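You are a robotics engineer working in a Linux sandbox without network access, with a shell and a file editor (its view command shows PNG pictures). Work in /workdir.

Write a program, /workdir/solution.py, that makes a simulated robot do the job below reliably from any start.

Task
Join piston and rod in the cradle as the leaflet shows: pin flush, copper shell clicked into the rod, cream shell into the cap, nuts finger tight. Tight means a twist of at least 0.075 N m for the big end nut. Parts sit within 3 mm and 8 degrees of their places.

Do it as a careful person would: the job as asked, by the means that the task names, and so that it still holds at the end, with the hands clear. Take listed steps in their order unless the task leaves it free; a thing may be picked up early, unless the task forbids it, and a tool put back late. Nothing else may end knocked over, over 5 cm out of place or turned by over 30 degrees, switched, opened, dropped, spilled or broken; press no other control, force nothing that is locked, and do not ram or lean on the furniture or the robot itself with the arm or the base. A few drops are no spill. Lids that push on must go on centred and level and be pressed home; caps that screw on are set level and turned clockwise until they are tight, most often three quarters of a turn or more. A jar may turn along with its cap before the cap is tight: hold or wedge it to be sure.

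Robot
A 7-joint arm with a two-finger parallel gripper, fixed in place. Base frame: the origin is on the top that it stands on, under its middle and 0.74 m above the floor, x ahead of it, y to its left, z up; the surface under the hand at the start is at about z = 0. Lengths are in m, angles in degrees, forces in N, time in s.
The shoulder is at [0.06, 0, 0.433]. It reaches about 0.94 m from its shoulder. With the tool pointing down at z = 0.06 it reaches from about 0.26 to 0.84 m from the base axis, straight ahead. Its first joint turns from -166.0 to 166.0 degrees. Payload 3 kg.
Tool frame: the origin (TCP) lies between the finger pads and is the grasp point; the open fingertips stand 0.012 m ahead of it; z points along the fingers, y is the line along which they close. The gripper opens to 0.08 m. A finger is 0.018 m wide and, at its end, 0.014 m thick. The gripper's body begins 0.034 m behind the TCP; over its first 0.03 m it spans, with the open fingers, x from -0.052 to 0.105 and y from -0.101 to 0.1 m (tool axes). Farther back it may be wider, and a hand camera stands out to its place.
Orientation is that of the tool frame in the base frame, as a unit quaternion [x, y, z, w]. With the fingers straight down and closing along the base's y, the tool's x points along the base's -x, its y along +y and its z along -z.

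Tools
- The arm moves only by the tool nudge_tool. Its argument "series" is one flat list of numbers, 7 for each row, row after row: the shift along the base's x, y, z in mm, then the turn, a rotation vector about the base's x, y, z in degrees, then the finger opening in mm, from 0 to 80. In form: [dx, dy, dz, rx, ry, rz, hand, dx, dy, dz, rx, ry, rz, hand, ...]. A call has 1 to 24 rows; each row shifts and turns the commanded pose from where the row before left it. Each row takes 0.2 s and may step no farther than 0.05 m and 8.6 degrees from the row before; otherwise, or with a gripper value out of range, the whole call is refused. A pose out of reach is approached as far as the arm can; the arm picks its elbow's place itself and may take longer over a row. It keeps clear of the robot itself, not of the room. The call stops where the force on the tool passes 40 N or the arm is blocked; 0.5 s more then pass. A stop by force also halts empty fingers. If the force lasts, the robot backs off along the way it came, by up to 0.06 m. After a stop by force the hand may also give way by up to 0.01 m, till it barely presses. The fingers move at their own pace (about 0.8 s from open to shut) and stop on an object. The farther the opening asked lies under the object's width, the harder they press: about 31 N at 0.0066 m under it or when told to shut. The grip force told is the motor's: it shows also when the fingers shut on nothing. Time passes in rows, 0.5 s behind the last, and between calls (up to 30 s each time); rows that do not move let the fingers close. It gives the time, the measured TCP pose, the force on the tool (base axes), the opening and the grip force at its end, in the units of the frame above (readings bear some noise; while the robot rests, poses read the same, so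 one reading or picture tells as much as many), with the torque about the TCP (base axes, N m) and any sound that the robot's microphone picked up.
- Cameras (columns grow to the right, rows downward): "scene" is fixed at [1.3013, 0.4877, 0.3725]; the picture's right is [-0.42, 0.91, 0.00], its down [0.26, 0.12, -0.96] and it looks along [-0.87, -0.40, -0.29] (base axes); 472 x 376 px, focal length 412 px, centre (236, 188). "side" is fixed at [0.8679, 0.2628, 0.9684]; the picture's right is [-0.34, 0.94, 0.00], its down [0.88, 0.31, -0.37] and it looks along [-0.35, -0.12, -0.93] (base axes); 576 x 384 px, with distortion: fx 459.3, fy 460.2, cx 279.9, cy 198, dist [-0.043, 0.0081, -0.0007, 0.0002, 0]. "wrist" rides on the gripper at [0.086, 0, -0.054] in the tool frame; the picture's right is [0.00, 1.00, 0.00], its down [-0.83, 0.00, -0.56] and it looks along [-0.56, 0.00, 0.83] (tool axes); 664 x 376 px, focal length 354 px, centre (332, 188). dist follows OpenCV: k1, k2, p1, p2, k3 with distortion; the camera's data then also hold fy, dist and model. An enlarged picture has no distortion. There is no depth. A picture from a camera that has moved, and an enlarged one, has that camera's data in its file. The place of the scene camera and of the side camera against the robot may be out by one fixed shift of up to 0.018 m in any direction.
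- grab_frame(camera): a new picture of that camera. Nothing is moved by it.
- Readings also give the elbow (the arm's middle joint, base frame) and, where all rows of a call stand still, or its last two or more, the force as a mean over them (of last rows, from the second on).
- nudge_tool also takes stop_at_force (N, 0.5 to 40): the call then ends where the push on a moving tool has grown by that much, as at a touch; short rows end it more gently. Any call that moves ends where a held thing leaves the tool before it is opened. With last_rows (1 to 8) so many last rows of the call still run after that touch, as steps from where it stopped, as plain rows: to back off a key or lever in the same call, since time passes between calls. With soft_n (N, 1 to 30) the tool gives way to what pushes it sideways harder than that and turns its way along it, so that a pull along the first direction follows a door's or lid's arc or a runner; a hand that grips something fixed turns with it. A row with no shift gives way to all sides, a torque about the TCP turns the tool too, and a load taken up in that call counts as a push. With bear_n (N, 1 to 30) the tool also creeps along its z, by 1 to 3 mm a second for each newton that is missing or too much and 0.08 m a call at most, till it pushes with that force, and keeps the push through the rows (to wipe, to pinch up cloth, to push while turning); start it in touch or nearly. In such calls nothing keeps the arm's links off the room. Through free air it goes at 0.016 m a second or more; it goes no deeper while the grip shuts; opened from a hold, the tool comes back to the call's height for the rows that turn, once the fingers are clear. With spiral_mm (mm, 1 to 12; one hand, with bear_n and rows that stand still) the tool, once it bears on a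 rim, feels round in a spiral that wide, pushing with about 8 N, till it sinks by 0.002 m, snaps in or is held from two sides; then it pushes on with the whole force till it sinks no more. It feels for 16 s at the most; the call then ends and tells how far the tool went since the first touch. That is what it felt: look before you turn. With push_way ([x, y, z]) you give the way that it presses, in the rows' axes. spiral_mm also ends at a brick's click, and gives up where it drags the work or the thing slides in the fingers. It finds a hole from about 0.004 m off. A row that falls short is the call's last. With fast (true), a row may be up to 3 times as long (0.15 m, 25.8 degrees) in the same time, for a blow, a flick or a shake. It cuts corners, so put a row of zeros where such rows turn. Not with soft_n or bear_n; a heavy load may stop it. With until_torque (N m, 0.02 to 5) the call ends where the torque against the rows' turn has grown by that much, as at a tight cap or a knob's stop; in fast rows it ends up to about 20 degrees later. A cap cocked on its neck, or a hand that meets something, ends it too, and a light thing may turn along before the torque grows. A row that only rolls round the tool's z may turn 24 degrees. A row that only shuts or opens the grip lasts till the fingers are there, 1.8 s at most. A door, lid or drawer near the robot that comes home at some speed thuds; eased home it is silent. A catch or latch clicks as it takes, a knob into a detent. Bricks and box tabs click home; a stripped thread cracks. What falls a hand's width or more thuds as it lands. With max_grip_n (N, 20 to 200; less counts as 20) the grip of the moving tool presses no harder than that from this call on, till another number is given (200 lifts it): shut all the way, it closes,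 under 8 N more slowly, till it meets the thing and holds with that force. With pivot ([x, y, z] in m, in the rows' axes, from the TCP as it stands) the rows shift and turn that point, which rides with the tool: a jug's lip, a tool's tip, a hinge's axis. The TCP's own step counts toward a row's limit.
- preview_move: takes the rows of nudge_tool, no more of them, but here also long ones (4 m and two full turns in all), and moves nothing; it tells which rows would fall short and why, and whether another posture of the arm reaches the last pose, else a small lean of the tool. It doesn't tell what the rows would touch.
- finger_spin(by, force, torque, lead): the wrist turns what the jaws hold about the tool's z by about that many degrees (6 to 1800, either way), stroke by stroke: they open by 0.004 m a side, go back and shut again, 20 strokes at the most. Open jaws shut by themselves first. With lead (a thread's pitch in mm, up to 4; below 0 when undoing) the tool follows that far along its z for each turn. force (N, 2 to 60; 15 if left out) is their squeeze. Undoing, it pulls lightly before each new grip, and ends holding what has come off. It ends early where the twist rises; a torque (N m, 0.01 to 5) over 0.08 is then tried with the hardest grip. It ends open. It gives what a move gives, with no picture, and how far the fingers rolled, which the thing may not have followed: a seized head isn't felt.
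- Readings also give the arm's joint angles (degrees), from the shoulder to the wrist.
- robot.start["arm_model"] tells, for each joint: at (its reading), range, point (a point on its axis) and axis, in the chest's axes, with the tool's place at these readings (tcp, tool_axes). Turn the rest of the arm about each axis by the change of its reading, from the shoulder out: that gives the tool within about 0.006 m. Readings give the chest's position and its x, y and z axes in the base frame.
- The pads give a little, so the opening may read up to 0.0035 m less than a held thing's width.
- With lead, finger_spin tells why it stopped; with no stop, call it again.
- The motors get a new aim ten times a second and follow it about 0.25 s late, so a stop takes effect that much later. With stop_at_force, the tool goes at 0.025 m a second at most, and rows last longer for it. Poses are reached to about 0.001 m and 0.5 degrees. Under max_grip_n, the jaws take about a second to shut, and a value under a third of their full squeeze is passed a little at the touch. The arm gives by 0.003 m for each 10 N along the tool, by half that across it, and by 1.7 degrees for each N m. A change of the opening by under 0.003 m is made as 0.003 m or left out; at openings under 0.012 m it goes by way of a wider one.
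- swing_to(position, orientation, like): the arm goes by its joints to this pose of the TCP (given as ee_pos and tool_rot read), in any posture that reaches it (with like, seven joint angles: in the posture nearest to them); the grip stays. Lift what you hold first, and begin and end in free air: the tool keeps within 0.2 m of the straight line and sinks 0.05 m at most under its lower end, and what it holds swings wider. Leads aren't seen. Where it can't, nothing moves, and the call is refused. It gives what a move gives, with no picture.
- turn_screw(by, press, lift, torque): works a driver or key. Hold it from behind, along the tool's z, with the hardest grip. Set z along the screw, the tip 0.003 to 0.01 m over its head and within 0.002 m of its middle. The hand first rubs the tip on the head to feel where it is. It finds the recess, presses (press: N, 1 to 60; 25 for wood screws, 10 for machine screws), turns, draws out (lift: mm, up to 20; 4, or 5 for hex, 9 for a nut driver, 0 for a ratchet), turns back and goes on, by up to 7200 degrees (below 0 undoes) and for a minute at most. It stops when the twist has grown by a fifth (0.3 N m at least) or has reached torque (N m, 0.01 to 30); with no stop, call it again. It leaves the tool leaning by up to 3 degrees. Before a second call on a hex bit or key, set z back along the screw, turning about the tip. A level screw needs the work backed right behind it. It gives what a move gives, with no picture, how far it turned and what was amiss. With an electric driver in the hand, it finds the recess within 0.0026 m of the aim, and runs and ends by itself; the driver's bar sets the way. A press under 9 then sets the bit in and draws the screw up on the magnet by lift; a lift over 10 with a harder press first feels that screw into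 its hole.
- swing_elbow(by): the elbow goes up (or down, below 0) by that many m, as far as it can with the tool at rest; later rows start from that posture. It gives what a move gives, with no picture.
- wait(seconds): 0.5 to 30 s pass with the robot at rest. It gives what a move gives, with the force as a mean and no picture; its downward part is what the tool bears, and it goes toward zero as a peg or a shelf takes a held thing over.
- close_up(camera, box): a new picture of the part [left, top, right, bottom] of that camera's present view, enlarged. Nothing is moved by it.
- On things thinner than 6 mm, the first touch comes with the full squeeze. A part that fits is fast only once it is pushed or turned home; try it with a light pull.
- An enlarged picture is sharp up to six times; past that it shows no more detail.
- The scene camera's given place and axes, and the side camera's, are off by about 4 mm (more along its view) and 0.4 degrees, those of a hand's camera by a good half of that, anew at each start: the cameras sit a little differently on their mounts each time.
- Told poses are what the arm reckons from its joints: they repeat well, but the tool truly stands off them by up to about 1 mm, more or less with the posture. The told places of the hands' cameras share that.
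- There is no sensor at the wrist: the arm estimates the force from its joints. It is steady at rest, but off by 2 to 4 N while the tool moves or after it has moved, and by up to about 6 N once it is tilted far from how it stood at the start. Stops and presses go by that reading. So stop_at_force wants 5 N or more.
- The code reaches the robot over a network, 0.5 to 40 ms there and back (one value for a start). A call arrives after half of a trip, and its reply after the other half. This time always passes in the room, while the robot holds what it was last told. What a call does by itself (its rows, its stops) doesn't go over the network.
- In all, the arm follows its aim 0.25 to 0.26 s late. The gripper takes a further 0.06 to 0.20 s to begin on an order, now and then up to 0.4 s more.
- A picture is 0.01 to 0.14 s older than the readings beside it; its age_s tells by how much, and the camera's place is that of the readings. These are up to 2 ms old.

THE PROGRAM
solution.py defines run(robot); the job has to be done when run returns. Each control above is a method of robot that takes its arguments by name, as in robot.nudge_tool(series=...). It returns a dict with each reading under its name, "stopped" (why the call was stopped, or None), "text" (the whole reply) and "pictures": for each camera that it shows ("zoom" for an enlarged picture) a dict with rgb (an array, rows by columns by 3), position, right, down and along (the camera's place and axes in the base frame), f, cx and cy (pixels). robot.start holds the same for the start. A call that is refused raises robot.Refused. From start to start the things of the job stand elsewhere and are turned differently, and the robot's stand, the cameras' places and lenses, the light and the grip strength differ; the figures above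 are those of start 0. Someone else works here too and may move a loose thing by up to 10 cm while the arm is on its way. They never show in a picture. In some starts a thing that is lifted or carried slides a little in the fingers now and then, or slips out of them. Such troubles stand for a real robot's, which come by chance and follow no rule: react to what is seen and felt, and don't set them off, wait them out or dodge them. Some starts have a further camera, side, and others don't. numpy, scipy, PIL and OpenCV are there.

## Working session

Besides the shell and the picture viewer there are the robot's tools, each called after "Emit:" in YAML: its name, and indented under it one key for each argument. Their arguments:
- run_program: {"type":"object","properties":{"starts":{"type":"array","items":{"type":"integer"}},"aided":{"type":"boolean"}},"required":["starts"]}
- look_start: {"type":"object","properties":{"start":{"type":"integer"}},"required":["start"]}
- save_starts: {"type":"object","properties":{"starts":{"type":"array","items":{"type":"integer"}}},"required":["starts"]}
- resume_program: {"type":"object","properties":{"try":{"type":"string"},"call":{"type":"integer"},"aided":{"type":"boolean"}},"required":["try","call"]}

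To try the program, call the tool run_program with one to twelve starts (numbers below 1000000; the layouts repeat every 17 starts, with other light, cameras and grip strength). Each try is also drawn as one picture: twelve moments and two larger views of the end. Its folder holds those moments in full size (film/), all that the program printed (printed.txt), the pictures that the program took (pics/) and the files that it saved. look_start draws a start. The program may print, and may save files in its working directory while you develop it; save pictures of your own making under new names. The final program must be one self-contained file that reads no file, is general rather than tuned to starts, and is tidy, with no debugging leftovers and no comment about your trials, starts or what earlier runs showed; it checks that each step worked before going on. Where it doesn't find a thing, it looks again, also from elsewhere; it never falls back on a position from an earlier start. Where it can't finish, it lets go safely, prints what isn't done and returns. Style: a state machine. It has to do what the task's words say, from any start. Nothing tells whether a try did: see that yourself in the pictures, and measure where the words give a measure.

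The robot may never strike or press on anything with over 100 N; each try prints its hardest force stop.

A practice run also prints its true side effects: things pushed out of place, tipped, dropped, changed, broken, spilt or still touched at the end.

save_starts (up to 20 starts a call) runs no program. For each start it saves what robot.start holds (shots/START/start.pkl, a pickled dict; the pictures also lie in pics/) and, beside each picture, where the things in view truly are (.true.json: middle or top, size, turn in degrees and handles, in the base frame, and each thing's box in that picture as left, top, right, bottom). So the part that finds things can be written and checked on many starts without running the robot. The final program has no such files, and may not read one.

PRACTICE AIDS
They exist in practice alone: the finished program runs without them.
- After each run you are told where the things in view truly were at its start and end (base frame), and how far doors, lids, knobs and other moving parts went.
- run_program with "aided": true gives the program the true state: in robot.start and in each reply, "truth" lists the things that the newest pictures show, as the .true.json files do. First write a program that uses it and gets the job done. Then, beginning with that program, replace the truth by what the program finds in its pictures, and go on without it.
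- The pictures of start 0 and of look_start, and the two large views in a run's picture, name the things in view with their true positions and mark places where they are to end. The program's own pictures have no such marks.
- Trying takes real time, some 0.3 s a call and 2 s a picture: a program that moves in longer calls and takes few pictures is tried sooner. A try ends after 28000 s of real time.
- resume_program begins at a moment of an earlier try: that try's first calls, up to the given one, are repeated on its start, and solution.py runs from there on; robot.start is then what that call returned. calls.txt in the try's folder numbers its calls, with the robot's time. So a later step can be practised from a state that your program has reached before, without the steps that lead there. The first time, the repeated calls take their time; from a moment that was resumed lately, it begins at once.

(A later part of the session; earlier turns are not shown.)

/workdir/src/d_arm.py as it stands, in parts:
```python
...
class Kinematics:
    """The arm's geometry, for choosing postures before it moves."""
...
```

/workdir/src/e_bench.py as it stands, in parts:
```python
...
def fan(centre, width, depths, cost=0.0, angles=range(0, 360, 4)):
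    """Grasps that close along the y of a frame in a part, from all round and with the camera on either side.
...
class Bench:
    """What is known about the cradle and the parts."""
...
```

```bash
cd /workdir && ls && wc -l src/*.py solution.py && cat build.sh
```

```text
build.sh
dev
pics
runs
shots
solution.py
src
start0
   251 src/a_geometry.py
    83 src/b_models.py
   285 src/c_vision.py
   317 src/d_arm.py
   190 src/e_bench.py
   234 src/f_sight.py
   218 src/g_hand.py
   474 src/h_steps.py
   140 src/i_job.py
  2192 solution.py
  4384 total
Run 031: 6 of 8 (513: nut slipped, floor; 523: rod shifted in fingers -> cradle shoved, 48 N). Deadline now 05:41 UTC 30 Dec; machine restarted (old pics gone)
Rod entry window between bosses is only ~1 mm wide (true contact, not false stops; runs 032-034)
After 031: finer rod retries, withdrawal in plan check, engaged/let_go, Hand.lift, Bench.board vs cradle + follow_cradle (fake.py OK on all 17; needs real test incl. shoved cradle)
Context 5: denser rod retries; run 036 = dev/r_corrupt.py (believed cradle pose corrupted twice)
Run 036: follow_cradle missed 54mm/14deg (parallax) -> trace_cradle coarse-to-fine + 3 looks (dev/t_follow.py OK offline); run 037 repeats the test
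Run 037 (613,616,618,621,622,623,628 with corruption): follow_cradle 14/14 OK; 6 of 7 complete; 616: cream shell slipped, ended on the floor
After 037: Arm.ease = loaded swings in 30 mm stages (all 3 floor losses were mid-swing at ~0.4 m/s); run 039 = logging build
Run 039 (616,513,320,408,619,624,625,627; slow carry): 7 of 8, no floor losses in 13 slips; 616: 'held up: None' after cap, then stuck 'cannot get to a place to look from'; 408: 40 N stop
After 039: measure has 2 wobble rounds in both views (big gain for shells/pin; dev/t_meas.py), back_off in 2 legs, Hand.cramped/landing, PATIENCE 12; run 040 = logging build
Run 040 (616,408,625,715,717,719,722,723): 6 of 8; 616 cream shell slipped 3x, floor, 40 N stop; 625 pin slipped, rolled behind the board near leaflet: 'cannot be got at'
#!/bin/bash
cd /workdir
cat src/*.py "$@" > solution.py
cat src/*.py > dev/sol.py
```

```bash
cd /workdir
cat src/d_arm.py src/e_bench.py
```

```text
# --------------------------------------------------------------------------------------- arm

class Setback(Exception):
    """A step did not work out and has to be looked at again."""


class Unreachable(Setback):
    """The arm has no clear way to a pose."""


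class Stuck(Setback):
    """A part does not go into its place."""


class Lost(Setback):
    """A part is not where it was thought to be."""

    def __init__(self, part, how):
        super().__init__(f'the {part.name} {how}')
        self.part = part


class Kinematics:
    """The arm's geometry, for choosing postures before it moves."""
    READY = np.radians([0, 10, 0, 125, 0, 55, -45])
    SWEEP = np.array([1, 1, 1, 1, 0.7, 0.7, 0.3])       # how much room each joint's turn takes

    def __init__(self, start):
        model, chest = start['arm_model'], np.array(start['chest position'])
        self.rest, self.limits = np.radians(model['at']), np.radians(model['range'])
        self.points, self.axes = np.array(model['point']) + chest, unit(np.array(model['axis']))
        self.tool = pose(np.array(model['tcp']) + chest,
                         Rotation.from_matrix(np.transpose(model['tool_axes'])).as_matrix())
        self.limits = self.limits + np.radians([3, -3])
        self.limits[1, 0] = np.radians(-60)
        self.limits[2] = np.radians([-75, 75])
        self.limits[3, 0] = np.radians(38)
        elbow, wrist = self.points[3], self.points[5]
        along = unit(wrist - elbow)
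        across = unit(self.axes[5] - along * (along @ self.axes[5]))
        forearm = pose(wrist, np.c_[np.cross(across, along), across, along])
        self.forearm = Boxes([[-55, 55, -60, 125, -200, 50], [-65, 65, -65, 65, -400, -200]]).at(forearm)

    def chain(self, q):
        """The motion of each link away from the rest posture, for an array of postures."""
        links, T = [], np.eye(4)
        for angles, axis, point in zip((q - self.rest).T, self.axes, self.points):
            K = np.cross(np.eye(3), axis)
            joint = np.tile(np.eye(4), (len(q), 1, 1))
            joint[:, :3, :3] += np.sin(angles)[:, None, None] * K + (1 - np.cos(angles))[:, None, None] * K @ K
            joint[:, :3, 3] = point - joint[:, :3, :3] @ point
            T = T @ joint
            links.append(T)
        return np.stack(links, 1)

    def tools(self, q):
        return self.chain(np.asarray(q))[:, -1] @ self.tool

    def strain(self, q):
        """How awkward postures are: near a limit, with the elbow aside or the wrist straight."""
        room = np.degrees(np.minimum(q - self.limits[:, 0], self.limits[:, 1] - q))
        return (2 * np.exp(-room / [10, 10, 10, 5, 10, 10, 12]).sum(1) + 0.5 * q[:, 2] ** 2 + 0.05 * q[:, 4] ** 2
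                + np.exp(-(q[:, 5] + np.radians(10)).clip(0) / 0.3))

    def solve(self, targets, q, ease=0.15):
        """Postures that reach the targets, starting from q, and which of them do."""
        targets, q = np.reshape(targets, (-1, 4, 4)), np.array(q, float).reshape(-1, 7)
        for round_ in range(45):
            links = self.chain(q)
            tool = links[:, -1] @ self.tool
            spin = Rotation.from_matrix(targets[:, :3, :3] @ tool[:, :3, :3].transpose(0, 2, 1)).as_rotvec()
            error = np.c_[targets[:, :3, 3] - tool[:, :3, 3], 0.3 * spin]
            axes = (links[..., :3, :3] @ self.axes[..., None])[..., 0]
            points = (links[..., :3, :3] @ self.points[..., None])[..., 0] + links[..., :3, 3]
            J = np.concatenate([np.cross(axes, tool[:, None, :3, 3] - points), 0.3 * axes], 2)
            relief = np.zeros_like(q)
            if round_ < 35:
                base = self.strain(q)
                relief = ease * np.transpose([(base - self.strain(q + 1e-3 * e)) / 1e-3 for e in np.eye(7)])
                relief = relief.clip(-0.2, 0.2)
            rest = error - (relief[:, None] @ J)[:, 0]
            step = relief + (J @ np.linalg.solve(J.transpose(0, 2, 1) @ J + 3e-4 * np.eye(6), rest[..., None]))[..., 0]
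            q = np.clip(q + step / np.maximum(np.abs(step).max(1, keepdims=True) / 0.4, 1), *self.limits.T)
        return q, np.linalg.norm(error, axis=1) < 1 * MM

    def postures(self, targets, obstacles):
        """The least awkward clear posture for each target, and its strain (infinite if there is none)."""
        targets = np.reshape(targets, (-1, 4, 4))
        wrists = np.radians([(0, -150), (0, 30), (90, -120), (-90, -120), (90, 0), (-90, 60)])
        seeds = np.tile(self.READY, (len(targets), len(wrists), 1))
        seeds[..., 0] = np.arctan2(targets[:, 1, 3], targets[:, 0, 3] - self.points[0, 0])[:, None]
        seeds[..., [4, 6]] = wrists
        q, reached = self.solve(np.repeat(targets, len(wrists), 0), seeds)
        reached[reached] = self.clear(q[reached], obstacles, 10)
        strain = np.where(reached, self.strain(q), np.inf).reshape(len(targets), -1)
        best = np.arange(len(targets)), strain.argmin(1)
        return q.reshape(seeds.shape)[best], strain[best]

    def ways_out(self, q):
        """A posture, and others that draw its tool back, lift it or take it farther from the shoulder."""
        tool = self.tools([q])[0]
        outward = unit((tool[:3, 3] - self.points[0]) * [1, 1, 0])
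        targets = [moved(tool @ shift(z=-back), (up * EZ + out * outward) * MM)
                   for back, up, out in product((0, 50), (0, 50, 100, 160, 230, 320), (0, 80, 160, -80))][1:]
        postures, reached = self.solve(targets, [q] * len(targets), ease=0.03)
        raised = [q - np.radians([0, shoulder, 0, elbow, 0, 0, 0])
                  for shoulder, elbow in product((10, 25, 45), (0, 15, 35))]
        return np.vstack([q, postures[reached], np.clip(raised, *self.limits.T)])

    def effort(self, ways, peril):
        """What it costs to go through each series of postures, with a load's peril at the places that it passes."""
        effort = np.linalg.norm(np.diff(ways, axis=1) * self.SWEEP, axis=2).sum(1)
        if peril and len(ways):
            q = np.linspace(ways[:, :-1], ways[:, 1:], 4)
            places = np.array([self.tools(some.reshape(-1, 7))[:, :3, 3] for some in q]).reshape(*q.shape[:3], 3)
            stretches = np.linalg.norm(np.diff(places, axis=0), axis=3)
            effort += 12 * (stretches * peril((places[1:] + places[:-1]) / 2)).sum((0, 2))
        return effort

    def clear(self, q, obstacles, margin=0):
        """Whether the forearm keeps off the obstacles and the hand off the forearm."""
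        if not len(q):
            return np.zeros(0, bool)
        links = self.chain(q)
        hand = np.linalg.inv(links[:, 4]) @ links[:, 6] @ self.tool
        return (self.forearm.gap(links[:, 4], obstacles) > margin) & (HAND.gap(hand, self.forearm) > margin)


class Arm:
    """The robot's moves and pictures, in poses."""

    def __init__(self, robot):
        self.robot = robot
        self.kinematics = Kinematics(robot.start)
        self.lens = robot.start['pictures']['wrist']
        self.correction = np.eye(4)
        self.grip = 80.0
        self.snapped = False    # whether a snap has been heard
        self.read(robot.start)
        self.aim = self.pose

    def read(self, reply):
        self.reply = reply
        self.pose = pose(reply['ee_pos'], Rotation.from_quat(reply['tool_rot']).as_matrix())
        self.q = np.radians(reply['joint angles'])
        self.opening = reply['opening'] / MM
        self.force = np.array(reply['force'])
        self.snapped |= any(line.startswith('heard') and 'snap' in line for line in reply['text'].splitlines())
        return reply

    def call(self, name, **arguments):
        try:
            return self.read(getattr(self.robot, name)(**arguments))
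        except self.robot.Refused as refusal:
            raise Unreachable(f'{name} was refused: {refusal}')

    def go(self, *targets, step=20, slack=6, **options):
        """Move straight through the targets, by step mm a row; returns whether nothing stopped the arm."""
        rows, corners = [], [self.aim, *targets]
        for last, target in zip(corners, targets):
            way = (target[:3, 3] - last[:3, 3]) / MM
            spin = Rotation.from_matrix(target[:3, :3] @ last[:3, :3].T).as_rotvec(degrees=True)
            count = int(max(np.linalg.norm(way) / step, np.linalg.norm(spin) / 6)) + 1
            rows += [[*way / count, *spin / count, self.grip]] * count
        for first in range(0, len(rows), 24):
            self.call('nudge_tool', series=np.ravel(rows[first:first + 24]).tolist(), **options)
            if self.reply['stopped']:
                break
        arrived = not self.reply['stopped'] and apart(self.pose, targets[-1])[0] < slack
        self.aim = targets[-1] if arrived else self.pose
        if len(targets) == 1 and 'line' in (self.reply['stopped'] or ''):
            along = unit(way + 1e-9)
            self.aim = moved(corners[0], along * (along @ (self.pose - corners[0])[:3, 3]))
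        return arrived

    def glide(self, *targets, **options):
        """Move straight through what should be free air."""
        arrived = self.go(*targets, **options)
        if not self.reply['stopped'] and apart(self.pose, targets[-1])[0] > 0.9:
            self.aim = self.pose
            arrived = self.go(targets[-1], **options)
        if not arrived:
            raise Setback(f'the arm was held up: {self.reply["stopped"]}')

    def press(self, target, force):
        """Touch what lies on the way to a target and push it straight down, until it snaps or bears the force."""
        unloaded = self.force
        self.go(target, step=2, stop_at_force=5)
        for _ in range(16):
            load = self.force - unloaded
            if self.snapped or load[2] > force:
                break
            if not self.go(moved(self.aim, np.r_[0.15 * load[:2], -2] * MM), slack=30):
                break

    def set_grip(self, opening, **options):
        self.grip = float(np.clip(opening, 0, 80))
        self.call('nudge_tool', series=[0, 0, 0, 0, 0, 0, self.grip], **options)

    def swing(self, target, q):
        self.call('swing_to', position=target[:3, 3].tolist(), like=np.degrees(q).tolist(),
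                  orientation=Rotation.from_matrix(target[:3, :3]).as_quat().tolist())
        arrived = not self.reply['stopped'] and apart(self.pose, target)[0] < 6
        self.aim = target if arrived else self.pose
        if not arrived:
            raise Setback(f'the arm was held up: {self.reply["stopped"]}')

    def ease(self, target, q):
        """Swing in short stages: that keeps the arm close to its way, and too slow to throw a part that slips."""
        for between in np.linspace(self.q, q, int(apart(self.pose, target)[0] / 30) + 2)[1:-1]:
            with suppress(Unreachable):
                self.swing(self.kinematics.tools([between])[0], between)
        self.swing(target, q)

    def route(self, goal, obstacles, load, peril, rise):
        """A clear way to a goal posture: out, across at least rise m higher, and in again.

        Returns the postures along it, and the room (mm) that it leaves.
        """
        arm = self.kinematics
        body = HAND + WRIST + fingers(self.opening) + load
        ends = arm.tools([self.q, goal])
        end_gaps = body.gaps(ends, obstacles)
        slopes = np.where(end_gaps < -5, 0.6, 0.1)
        exits, entries = arm.ways_out(self.q), arm.ways_out(goal)
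        stops = np.vstack([exits, entries])

        @cache
        def clear(first, second, margin):
            way = np.linspace(stops[first], stops[second], int(np.abs(stops[first] - stops[second]).max() / 0.04) + 2)
            tools = arm.tools(way)
            travelled = np.linalg.norm(tools[:, None, :3, 3] - ends[:, :3, 3], axis=2) / MM
            needed = np.minimum(end_gaps - 1 + slopes * travelled[..., None], margin).min(1)
            between = way[travelled.min(1) > 15]
            return (body.gaps(tools, obstacles) > needed).all() and arm.clear(between, obstacles).all()

        def leg(first, second):
            return np.linspace(first, second, int(np.ceil(np.abs((second - first) * arm.SWEEP).max() / 0.8)) + 1)[1:]

        heights = arm.tools(stops)[:, 2, 3]
        ways = [(0, out, back, len(exits)) for out in range(len(exits)) for back in range(len(exits), len(stops))
                if min(heights[[out, back]] - ends[:, 2, 3]) > rise]
        order = np.argsort(arm.effort(stops[np.array(ways, int).reshape(-1, 4)], peril), kind='stable')
        for margin in (25, 12, 5):
            begun = (ways[k] for k in order if clear(*ways[k][:2], margin) and clear(*ways[k][2:], margin))
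            for way in islice(begun, 300):
                if clear(*way[1:3], margin):
                    return [q for a, b in zip(way, way[1:]) for q in leg(stops[a], stops[b])][:-1], margin
        raise Unreachable('there is no clear way for the arm')

    def travel(self, target, goal, obstacles, load=Boxes(), peril=None):
        """Take the tool and its load to a pose and posture without touching anything, if need be by a higher way."""
        for rise in (-1, 0.09, 0.2):
            with suppress(Unreachable):
                postures, margin = self.route(goal, obstacles, load, peril, rise)
                move = self.ease if peril or margin < 20 else self.swing
                for q in postures:
                    move(self.kinematics.tools([q])[0], q)
                return move(target, goal)
        raise Unreachable('the arm finds no way to its goal')

    def travel_to_best(self, targets, costs, obstacles):
        """Go to the cheapest of some poses that the arm can reach."""
        targets = np.array(targets)
        room = (HAND + WRIST + fingers(self.opening)).gap(targets, obstacles)
        costs = np.where(room > 12, costs + 3 * np.exp(-room / 15), np.inf)
        short = np.argsort(costs)[:min(np.isfinite(costs).sum(), 200)]
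        if len(short):
            q, strain = self.kinematics.postures(targets[short], obstacles)
            total = costs[short] + strain + 0.25 * np.abs((q - self.q) * [1, 1, 1, 1, 1, 1, 0.5]).sum(1)
            for k in np.argsort(total)[:min(np.isfinite(total).sum(), 5)]:
                with suppress(Unreachable):
                    return self.travel(targets[short[k]], q[k], obstacles)
        raise Unreachable('the arm cannot get to a place to look from')

    @property
    def mount(self):
        return MOUNT @ self.correction

    def drift(self, view):
        """How far the tool's told place lies from where a fitted view puts it."""
        return (self.pose - view.pose @ inverse(self.mount))[:3, 3]

    def enlarged(self, box):
        return self.robot.close_up(camera='wrist', box=[int(edge) for edge in box])['pictures']['zoom']

    def view(self, picture):
        view = View(picture, self.correction)
        view.tool = self.pose
        view.hand = fingers(self.opening).grown(0.4).at(inverse(self.mount))
        return view

    def picture(self, middle=None, radius=0.0):
        """A view of the hand camera, enlarged on a sphere if one is given."""
        lens, size = self.lens, np.array(self.lens['rgb'].shape[1::-1])
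        if middle is not None:
            local = apply(inverse(self.pose @ self.mount), middle)
            half = size / 2 * max(2 * lens['f'] * radius / max(local[2], 0.02) / size[1], 1 / 6)
            if half[0] < 0.45 * size[0]:
                centre = [lens['cx'], lens['cy']] + lens['f'] * local[:2] / max(local[2], 0.02)
                centre = np.clip(centre, half, size - half)
                return self.view(self.enlarged(np.round(np.r_[centre - half, centre + half])))
        return self.view(self.robot.grab_frame(camera='wrist')['pictures']['wrist'])

    def mosaic(self):
        """The camera's whole view, put together from its four enlarged quarters."""
        height, width = np.array(self.lens['rgb'].shape[:2]) // 2
        tiles = [[self.enlarged([x, y, x + width, y + height]) for x in (0, width)] for y in (0, height)]
        halves = [stitch(*[np.swapaxes(tile['rgb'], 0, 1) for tile in row]).swapaxes(0, 1) for row in tiles]
        return self.view({**tiles[0][0], 'rgb': stitch(*halves)})

    def camera_at(self, target, distance, heading, dip):
        """The tool's pose that points the camera at a target, along a heading and downward by dip degrees."""
        camera = pose(target) @ turn(z=heading) @ turn(y=90 + dip) @ turn(z=90) @ shift(z=-distance)
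        return camera @ inverse(self.mount)


# ------------------------------------------------------------------------------------- bench

@dataclass(eq=False)
class Grasp:
    tool: np.ndarray            # the tool's pose in the part's frame
    width: float                # mm between the pads
    cost: float
    skew: tuple = (0, 0, 0)     # the turn by which the pads stand off square until they shut

    @property
    def taking(self):
        return self.tool @ turn(*self.skew)

    @property
    def opening(self):
        slant = np.radians(abs(self.skew[2]))
        return min(self.width / np.cos(slant) + 18 * np.tan(slant) + 10, 80)


def fan(centre, width, depths, cost=0.0, angles=range(0, 360, 4)):
    """Grasps that close along the y of a frame in a part, from all round and with the camera on either side.

    The tool stays back from the frame's origin by one of the depths; the first ones are the best.
    """
    return [Grasp(centre @ turn(y=180 + a) @ shift(z=-back) @ turn(z=roll), width, cost + 0.4 * rank)
            for a in angles for rank, back in enumerate(depths) for roll in (0, 180)]


ALONG_BORE = turn(z=90)
UPRIGHT, UPSIDE_DOWN, ON_FACE, ON_FLANK = np.eye(4), turn(y=180), turn(y=90), turn(x=90)
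HALF_TURNS = [np.eye(4), turn(z=180)]


@dataclass(eq=False)
class Part:
    name: str
    shape: Shape
    rests: list             # the ways that it can lie, beginning with the one that it is fitted from
    twins: list             # turns that leave it looking the same
    grasps: list            # grasps by which it can be fitted
    other_grasps: list      # grasps that only serve to lay it down differently
    pose: np.ndarray = None
    engaged: bool = False   # whether it has been left in its place, to be driven home or checked
    fitted: bool = False

    @property
    def middle(self):
        return apply(self.pose, self.shape.middle)


def shell(name):
    by_faces = [grasp for a in range(-75, 76, 15) for grasp in
                fan(turn(x=a) @ shift(z=-21.5) @ ALONG_BORE, 19.6, [5, 9, 12], 0.5, range(-60, 61, 10))]
    return Part(name, SHELL, [UPRIGHT, ON_FACE, UPSIDE_DOWN], HALF_TURNS,
                fan(shift(z=-21.5) @ ALONG_BORE, 19.6, [13.2], angles=[0]),
                by_faces + fan(shift(z=-2), 43, [0, 4, 7, 12, 16], angles=range(0, 360, 6)))


def nut(name):
    flats = [turn(z=a) for a in range(0, 180, 60)]
    return Part(name, NUT, [UPRIGHT, ON_FLANK], [turn(y=a) @ turn(z=b) for a in (0, 180) for b in range(0, 360, 60)],
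                [grasp for T in flats for grasp in fan(T, 13, [13.5], angles=[0, 180])],
                [grasp for T in flats for grasp in fan(T, 13, [7, 9.5, 12]) + fan(T @ ALONG_BORE, 15, [7, 9.5], 0.5)
                 + fan(T @ ALONG_BORE, 15, [12], 1.3, [*range(-60, 61, 4), *range(120, 241, 4)])]
                + fan(ON_FLANK, NUT_HEIGHT, [7, 9.5, 12], 0.5, range(0, 360, 10)))


class Bench:
    """What is known about the cradle and the parts."""

    def __init__(self):
        self.fixture = Part('cradle', CRADLE, [], [], [], [])
        self.board = None       # the frame of the board and the table: the cradle's, as it was first found
        self.piston = Part('piston', PISTON, [UPRIGHT, ON_FLANK, UPSIDE_DOWN], HALF_TURNS,
                           fan(shift(z=PIN_HEIGHT) @ ALONG_BORE, 54, [3, 6]), fan(shift(z=32), 62, [0, 5], 0.5))
        self.rod = Part('rod', ROD, [ON_FACE, turn(x=103)], HALF_TURNS,
                        fan(shift(z=60), 25.8, [5]) + fan(shift(z=62) @ ALONG_BORE, 13, [5], 2),
                        fan(shift(z=96), 73, [5], 1) + fan(shift(z=40), 22.5, [5], 1.5))
        self.pin = Part('pin', PIN, [UPRIGHT, ON_FACE], [turn(z=a) @ turn(x=b) for a in (0, 180) for b in (0, -10, 10)],
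                        [grasp for x in (-24, 24) for grasp in fan(shift(x=x), 16, [6, 7.5], angles=range(-44, 45, 4))],
                        [grasp for x in (0, -22, 22) for grasp in fan(shift(x=x), 16, [6, 7.5], abs(x) / 22)]
                        + fan(ALONG_BORE, PIN_LENGTH, [7.5, 10, 12], 1))
        self.copper, self.cream = shell('copper shell'), shell('cream shell')
        self.cap = Part('cap', CAP, [UPSIDE_DOWN, ON_FACE, UPRIGHT], HALF_TURNS,
                        fan(shift(z=9.8), 74.8, [5, 7]),
                        fan(shift(z=22) @ ALONG_BORE, 20, [3, 7], 0.5)
                        + [grasp for y in (-29, 29) for closing, width in [(ALONG_BORE, 20), (ON_FLANK, CAP_HEIGHT)]
                           for grasp in fan(shift(y=y, z=9.8) @ closing, width, [4, 8], 1, range(0, 360, 8))])
        self.nuts = [nut('first nut'), nut('second nut')]
        self.parts = [self.piston, self.rod, self.cap, self.pin, self.copper, self.cream, *self.nuts]   # large first

    @property
    def cradle(self):
        return self.fixture.pose

    def known(self, *without):
        return [part for part in self.parts if part.pose is not None and part not in without]

    def missing(self):
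        return [part for part in self.parts if part.pose is None and not part.fitted]

    @contextmanager
    def supposing(self, places):
        """The bench as it would be with some parts in other places."""
        before = {part: part.pose for part in places}
        for part, place in places.items():
            part.pose = place
        try:
            yield
        finally:
            for part, place in before.items():
                part.pose = place

    def move_cradle(self, place):
        motion = place @ inverse(self.cradle)
        for part in [self.fixture, *(part for part in self.known() if part.engaged or part.fitted)]:
            part.pose = motion @ part.pose

    def supports(self):
        return (TABLE + BOARD).at(self.board)

    def things(self, *without):
        """The boxes of all that is known to stand on the table and the board."""
        furniture = STAND + (RAILS + LEAFLET).at(self.board) + (FIXTURE + BOLTS).at(self.cradle)
        return sum((part.shape.boxes.at(part.pose) for part in self.known(*without)), furniture)

    def obstacles(self, *without):
        """All that the arm has to keep off, with the room that missing parts might take."""
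        return self.supports() + self.things(*without) + (CLUTTER if self.missing() else CHOCKS).at(self.board)

    def scenery(self, *without):
        """The shapes that may hide a part from the camera."""
        return [(part.shape, part.pose) for part in [self.fixture, *self.known()] if part not in without]

    def ground(self, points):
        """The height of the table, the board or the cradle's plate under some points."""
        def within(frame, half):
            return (np.abs(apply(inverse(frame), points)[..., :2]) < np.array(half) * MM).all(-1)

        under = [within(self.cradle, (80, 80)), within(self.board @ shift(y=-20), (310, 150))]
        return self.board[2, 3] + np.select(under, [PLATE_TOP, BOARD_TOP]) * MM

    def peril(self, points):
        """How likely a part that fell from some points would be to go over the table's front edge."""
        _, y, z = np.moveaxis(apply(inverse(self.board), points) / MM, -1, 0)
        return np.exp(-np.maximum(y - TABLE_FRONT, 0) / (10 + 0.3 * np.abs(z)))

    def rested(self, shape, T):
        """One or more poses, raised or lowered until the shape touches what is under it."""
        corners = shape.hull @ np.swapaxes(T[..., :3, :3], -1, -2) + T[..., None, :3, 3]
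        T = T.copy()
        T[..., 2, 3] += (self.ground(corners) - corners[..., 2]).max(-1)
        return T

    def lying(self, part, spot, anyhow=False):
        """The poses in which a part may lie at a spot: in one of its rests or, if asked for, tilted as well."""
        ups = None if anyhow else [rest[2, :3] for rest in part.rests]
        return self.rested(part.shape, pose(spot) @ attitudes(part.shape, ups))

    def free_spots(self, part, count=6):
        """Roomy places on the board within easy reach, each with its cost."""
        grid = product(range(-260, 261, 20), range(-130, 71, 20))
        spots = np.array([self.board @ shift(x, y, BOARD_TOP) for x, y in grid])
        things, size = self.things(part), part.shape.radius / MM
        low, high = (Boxes([[-1, 1, -1, 1, z, z + 50]]).gap(spots, things) for z in (1, 100))
        reach = np.hypot(spots[:, 0, 3] - 0.06, spots[:, 1, 3])
        costs = (4 * np.exp((size - low) / 20) + 6 * np.exp(-high / 80) + ((reach - 0.48) / 0.15) ** 2
                 + 2 * np.linalg.norm(spots[:, :3, 3] - part.middle, axis=1) + np.where(low > size + 3, 0, np.inf))
        chosen = []
        while len(chosen) < count and np.isfinite(costs.min()):
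            chosen.append((costs.min(), spots[costs.argmin(), :3, 3]))
            costs[np.linalg.norm(spots[:, :3, 3] - chosen[-1][1], axis=1) < 0.07] = np.inf
        return chosen

    def settled(self, part):
        """The part's pose without what a picture cannot tell: a round part's roll and a flat one's slight tilt."""
        T, up = part.pose, part.pose[2, :3]
        if part.shape is PIN:
            return T @ turn(x=np.degrees(np.arctan2(-up[1], up[2])))
        if part.shape is SHELL and abs(up[0]) < 0.1:
            rests = [unit(up * [0, 1, 1])]
        else:
            rests = [(rest @ twin)[2, :3] for rest in part.rests for twin in part.twins]
        nearest = min(rests, key=lambda rest: angle(rest, up))
        if angle(nearest, up) > 3:
            return T
        about = pose(part.shape.middle)
        return T @ about @ aligning(nearest, up) @ inverse(about)
```

```bash
cd /workdir && cat src/g_hand.py src/i_job.py
```

```text
# ---------------------------------------------------------------------------------- handling

@dataclass
class Plan:
    cost: float
    grasp: Grasp
    pick_posture: np.ndarray
    path: list                  # poses of the part, from free air to where it is let go
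    place_posture: np.ndarray
    tools: list                 # the tool's poses where it takes the part and where it lets go
    outcome: np.ndarray = None  # where a part that is only laid down will come to rest


def cheapest(picks):
    return min((cost for cost, _ in picks.values()), default=np.inf)


class Hand:
    """Picks parts up, carries them and lets them go."""
    STANDOFF = shift(z=-42)

    def __init__(self, arm, bench, sight):
        self.arm, self.bench, self.sight = arm, bench, sight
        self.part = None
        self.plan = None
        self.hold = None        # the held part's pose in the tool's frame
        self.origin = None      # where the held part was taken from
        self.regrets = []       # poses of the tool in plans that failed

    def room(self, tools, opening, touched, without=()):
        """The room (mm) that the hand has at each pose; the fingers may meet the touched parts."""
        bench, tools = self.bench, np.reshape(tools, (-1, 4, 4))
        room = (HAND + WRIST).gap(tools, bench.obstacles(*without)) - 2
        free = room > 0
        tips, things = fingers(opening), bench.things(*touched, *without) + CHOCKS.at(bench.board)
        grazing = np.interp(tips.gap(tools[free], bench.supports()), [-1, -0.1, 0], [0, 3, 30])
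        room[free] = np.min([room[free], 2 * tips.gap(tools[free], things) - 2, grazing], 0)
        return room

    def costs(self, paths, openings, touched, without=()):
        """What it costs to take the tool along each path, and the posture at each path's beginning."""
        if not len(paths):
            return np.zeros(0), np.zeros((0, 7))
        paths, openings = np.array(paths), np.array(openings)
        room, costs, postures = np.full(len(paths), 30.0), np.full(len(paths), np.inf), np.zeros((len(paths), 7))
        for stage, opening in product(range(paths.shape[1])[::-1], set(openings)):
            live = (room > 0) & (openings == opening)
            room[live] = np.minimum(room[live], self.room(paths[live, stage], opening, touched, without))
        live = room > 0
        if live.any():
            arm, obstacles = self.arm.kinematics, self.bench.obstacles(*without)
            q, strain = arm.postures(paths[live, -1], obstacles)
            for stage in range(paths.shape[1] - 1)[::-1]:
                q, reached = arm.solve(paths[live, stage], q, ease=0.02)
                strain = np.where(reached, np.maximum(strain, arm.strain(q)), np.inf)
            costs[live], postures[live] = strain + 3 * np.exp(-room[live] / 4), q
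        for T in self.regrets:
            unlike = (paths[:, -1, :3] - T[:3]) / [0.4, 0.4, 0.4, 0.02]
            costs += 3 * np.exp(-(unlike ** 2).sum((1, 2)))
        return costs, postures

    def picks(self, part, grasps, hosts=()):
        """The grasps by which a part can be taken from where it lies, each with its cost and posture."""
        stages = np.array([self.STANDOFF, shift(z=-20), shift()])
        paths = [part.pose @ grasp.taking @ stages for grasp in grasps]
        costs, postures = self.costs(paths, [grasp.opening for grasp in grasps], [part, *hosts])
        return {grasp: (cost + grasp.cost, q) for grasp, cost, q in zip(grasps, costs, postures) if np.isfinite(cost)}

    def any_picks(self, part, hosts=()):
        """All picks of a part; where it is hard to get at, those with the pads askew as well."""
        grasps = part.grasps + part.other_grasps
        picks = self.picks(part, grasps, hosts)
        for more, skew in enumerate([(10, 0, 0), (0, 0, 16), (0, 0, 32)], 1):
            if cheapest(picks) > 2.5 + more:
                picks.update(self.picks(part, [replace(grasp, skew=side * np.array(skew), cost=grasp.cost + more)
                                               for grasp in grasps for side in (1, -1) if grasp.width < 65], hosts))
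        return picks

    def plans(self, part, picks, options, hosts=(), batch=150):
        """Those of the options (grasp, path of the part, cost) that the arm can carry out, the cheap ones first."""
        options = sorted(((cost + picks[grasp][0], grasp, path) for grasp, path, cost in options if grasp in picks),
                         key=lambda option: option[0])
        for first in range(0, len(options), batch):
            some = options[first:first + batch]
            tools = np.array([np.array(path) @ grasp.tool for _, grasp, path in some])
            tools = np.insert(tools, -1, tools[:, -1] @ self.STANDOFF, 1)       # the hand also has to get away
            costs, postures = self.costs(tools, [grasp.opening for _, grasp, _ in some], hosts, [part])
            plans = [Plan(cost + more + 0.05 * np.abs(picks[grasp][1] - q).sum(), grasp, picks[grasp][1], path, q,
                          [part.pose @ grasp.taking, path[-1] @ grasp.tool])
                     for (cost, grasp, path), more, q in zip(some, costs, postures) if np.isfinite(more)]
            yield from sorted(plans, key=lambda plan: plan.cost)

    def pick(self, part, plan):
        """Take a part by the plan's grasp, after a last look that it is still there, and lift it."""
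        arm, grasp = self.arm, plan.grasp
        arm.travel(part.pose @ grasp.taking @ self.STANDOFF, plan.pick_posture, self.bench.obstacles())
        arm.set_grip(grasp.opening)
        view = arm.picture(part.middle, part.shape.radius + 0.01)
        seen = self.sight.track(part, [view], [part.pose], 3, spread(0.7, 0.7), reach=1, sway=0)
        if seen.agreement < 0.45:
            raise Lost(part, 'has been moved')
        self.origin = moved(part.pose, apply(seen.pose, part.shape.middle) - part.middle + arm.drift(view))
        tool = self.origin @ grasp.taking
        arm.glide(tool @ shift(z=-28))
        if not arm.go(tool, step=2.5, stop_at_force=7) and apart(arm.pose, tool)[0] > 3.5:
            arm.glide(tool @ self.STANDOFF)
            raise Setback(f'the fingers met something on their way to the {part.name}')
        arm.set_grip(0)
        if not -5 < arm.opening - grasp.width < 2.5:
            arm.set_grip(grasp.opening)
            self.withdraw()
            raise Setback(f'the fingers did not get the {part.name}')
        self.part, self.plan, self.hold = part, plan, inverse(arm.pose) @ tool @ inverse(grasp.tool)
        self.hold[1, 3] = inverse(grasp.tool)[1, 3]
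        self.feel()
        self.lift()

    def lift(self):
        """Raise the held part straight up until it is free, and then draw it a little back as well."""
        part, away = self.part, (18 * EZ - 12 * self.arm.pose[:3, 2]) * MM
        ways = [[moved(part.pose, rise * MM * EZ + share * away) for share in (0, 0.5, 1)] for rise in (12, 24, 36, 48)]
        gaps = [part.shape.boxes.gap(way, self.bench.things(part)).min() for way in ways]
        self.move(*ways[np.argmax(np.greater(gaps, 2))][::2])

    def feel(self):
        """Make sure that the fingers still hold the part, and keep track of where it is."""
        part = self.part
        if self.arm.opening < self.plan.grasp.width - 5:
            self.part = None
            raise Lost(part, 'has slipped out of the fingers')
        part.pose = self.arm.pose @ self.hold

    def move(self, *path, **options):
        """Take the held part straight through free air."""
        try:
            self.arm.glide(*[T @ inverse(self.hold) for T in path], **options)
        finally:
            self.feel()

    def push(self, *path, force=6):
        """Take the held part along a path on which it may meet something; returns the mm left to its end."""
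        self.arm.go(*[T @ inverse(self.hold) for T in path], step=2.5, stop_at_force=force)
        self.feel()
        return apart(self.part.pose, path[-1])[0]

    def carry(self, place, posture):
        """Take the held part to a place in free air."""
        bench, load = self.bench, self.part.shape.boxes.at(self.hold)
        try:
            self.arm.travel(place @ inverse(self.hold), posture, bench.obstacles(self.part), load, bench.peril)
        finally:
            self.feel()

    def aim(self, hosts=(), ahead=0.0):
        """Measure how the part sits in the fingers, in one picture with the things that it is to meet."""
        arm, part = self.arm, self.part
        self.feel()
        view = arm.picture(part.middle, part.shape.radius + 0.008 + ahead)
        grip, ray = inverse(self.hold), unit(part.middle - view.eye) * MM
        strays = [moved(arm.pose @ turn(y=a) @ self.hold, ray * k) for a in range(-21, 22, 3) for k in range(-6, 7, 3)]
        doubt = spread([1.5, 0.4, 1.5], [0.5, 3, 0.5])
        seen = self.sight.track(part, [view], strays, 10, doubt, hosts=hosts, about=grip)
        if seen.agreement < 0.4:
            raise Setback(f'the {part.name} has shifted in the fingers')
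        self.hold = inverse(arm.pose) @ seen.pose
        self.feel()

    def cramped(self, place, hosts=()):
        """Whether the hand would hit something with the held part in a place."""
        return self.room(place @ inverse(self.hold), self.plan.grasp.opening, hosts, [self.part])[0] <= -3

    def landing(self, place, tool):
        """A place for the held part or, if it sits too crooked for that, where it comes with the tool as planned."""
        if not self.cramped(place):
            return place
        return max(tool @ self.hold, self.bench.rested(self.part.shape, tool @ self.hold), key=lambda T: T[2, 3])

    def set_down(self, place):
        """Lower the held part onto the bench and let it go."""
        self.push(moved(place, -EZ * 0.3 * MM), force=5)
        self.release(10)
        self.withdraw()

    def put_back(self):
        """Lay the held part down where it came from or, if there is no way there, right under the hand."""
        place = self.landing(self.origin, self.plan.tools[0])
        try:
            self.carry(moved(place, EZ * 0.03), self.plan.pick_posture)
        except Unreachable:
            place = self.bench.rested(self.part.shape, self.part.pose)
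        self.set_down(place)

    def back_off(self):
        """Draw the empty hand back and up from among the things, feeling its way."""
        arm, back = self.arm, self.arm.pose @ shift(z=-25)
        if arm.pose[2, 3] < 0.3:
            arm.set_grip(arm.opening + 6)
            arm.go(back, step=5, stop_at_force=8)
            arm.go(moved(arm.aim, EZ * 0.06), step=5, stop_at_force=8)

    def release(self, gap):
        self.arm.set_grip(self.plan.grasp.width + gap)
        self.part = None

    def withdraw(self, distance=40):
        self.arm.glide(self.arm.aim @ shift(z=-distance))

    def reach(self, paths, costs, opening, touched):
        """Bring the empty fingers to the beginning of the cheapest of some paths of the tool; returns that path."""
        more, postures = self.costs(paths, [opening] * len(paths), touched)
        best = np.argmin(more + costs + 0.1 * np.abs(postures - self.arm.q).sum(1))
        if not np.isfinite(more[best]):
            raise Setback(f'the fingers cannot get at the {touched[0].name}')
        self.arm.travel(paths[best][0], postures[best], self.bench.obstacles())
        self.arm.set_grip(opening)
        return paths[best]


# ------------------------------------------------------------------------------ state machine

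class Job:
    """The states of the job; each does its work and returns the next one."""
    PATIENCE = 12               # rounds that one step of the leaflet may take

    def __init__(self, robot):
        self.arm, self.bench = Arm(robot), Bench()
        self.sight = Sight(self.arm, self.bench)
        self.hand = Hand(self.arm, self.bench, self.sight)
        bench = self.bench
        self.steps = [SeatPiston(self, bench.piston, [bench.fixture]),
                      StandRod(self, bench.rod, [bench.piston, bench.fixture]),
                      InsertPin(self, bench.pin, [bench.piston, bench.rod]),
                      ClickShell(self, bench.copper, bench.rod, shift(z=ROD_LENGTH)),
                      ClickShell(self, bench.cream, bench.cap, turn(y=180)),
                      FitCap(self, bench.cap, [bench.rod]),
                      RunNut(self, bench.nuts[0], 1),
                      RunNut(self, bench.nuts[1], -1)]
        self.precautions = [Clear(step, step.part) for step in self.steps[2:]]
        self.task = self.plan = None
        self.oriented = False
        self.rounds = Counter()

    def run(self):
        state = self.orient
        while state:
            try:
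                state = state()
            except Lost as loss:
                print(f'Setback: {loss}.')
                loss.part.pose, loss.part.engaged = None, False
                state = self.recover
            except Setback as setback:
                print(f'Setback: {setback}.')
                self.hand.regrets += self.plan.tools if self.plan else []
                state = self.recover

    def undone(self):
        return [step for step in self.steps if not step.part.fitted]

    def orient(self):
        self.sight.find_cradle()
        self.sight.calibrate()
        self.oriented = True
        return self.choose

    def choose(self):
        self.plan = None
        if not self.undone():
            return self.review
        self.task = step = self.undone()[0]
        if self.bench.missing():
            return self.search
        if step.part is self.bench.rod and self.precautions:
            return self.make_room
        self.rounds[step] += 1
        if self.rounds[step] > self.PATIENCE:
            return self.leave
        if step.part.engaged:
            return self.check
        self.task, self.plan = step.prepare()
        return self.fetch

    def search(self):
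        """Find the missing parts; one that shows nowhere on the bench may have dropped into its seat."""
        if self.sight.survey():
            return self.choose
        step, missing = self.task, self.bench.missing()
        print(f'Setback: the {missing[0].name} is nowhere to be seen.')
        self.rounds['vain searches'] += 1
        if self.rounds['vain searches'] > 2:
            return self.leave
        if missing == [step.part] and step.seats():
            step.part.pose = step.seats()[0]
            return self.check
        return self.search

    def make_room(self):
        precaution = self.precautions[0]
        self.rounds[precaution] += 1
        if self.rounds[precaution] > 3 or not precaution.needed():
            self.precautions.remove(precaution)
            return self.choose
        self.task, self.plan = precaution.prepare()
        return self.fetch

    def fetch(self):
        self.hand.pick(self.task.part, self.plan)
        self.hand.carry(self.plan.path[0], self.plan.place_posture)
        self.hand.aim()
        return self.fit

    def fit(self):
        self.task.fit(self.plan)
        return self.check

    def check(self):
        self.task.check()
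        self.task.finish()
        return self.choose

    def review(self):
        """Make sure that the later steps have not undone the first ones."""
        for step in self.steps[:3]:
            try:
                step.check()
            except Setback as setback:
                print(f'In doubt: {setback}.')
        return self.leave

    def recover(self):
        self.plan = None
        self.rounds['setbacks'] += 1
        if self.rounds['setbacks'] > 3 * self.PATIENCE:
            return self.leave
        if self.hand.part:
            self.hand.put_back()
        self.hand.back_off()
        if not self.oriented:
            return self.orient
        with suppress(Unreachable):
            self.sight.follow_cradle()
        return self.choose

    def leave(self):
        with suppress(Setback):
            if self.hand.part:
                self.hand.put_back()
        with suppress(Setback):
            if self.oriented:
                self.sight.stand_back(0, -40)
        undone = ', '.join(step.part.name for step in self.undone())
        print(f'Not fitted: {undone}.' if undone else 'Piston and rod are joined.')


def run(robot):
    Job(robot).run()
```

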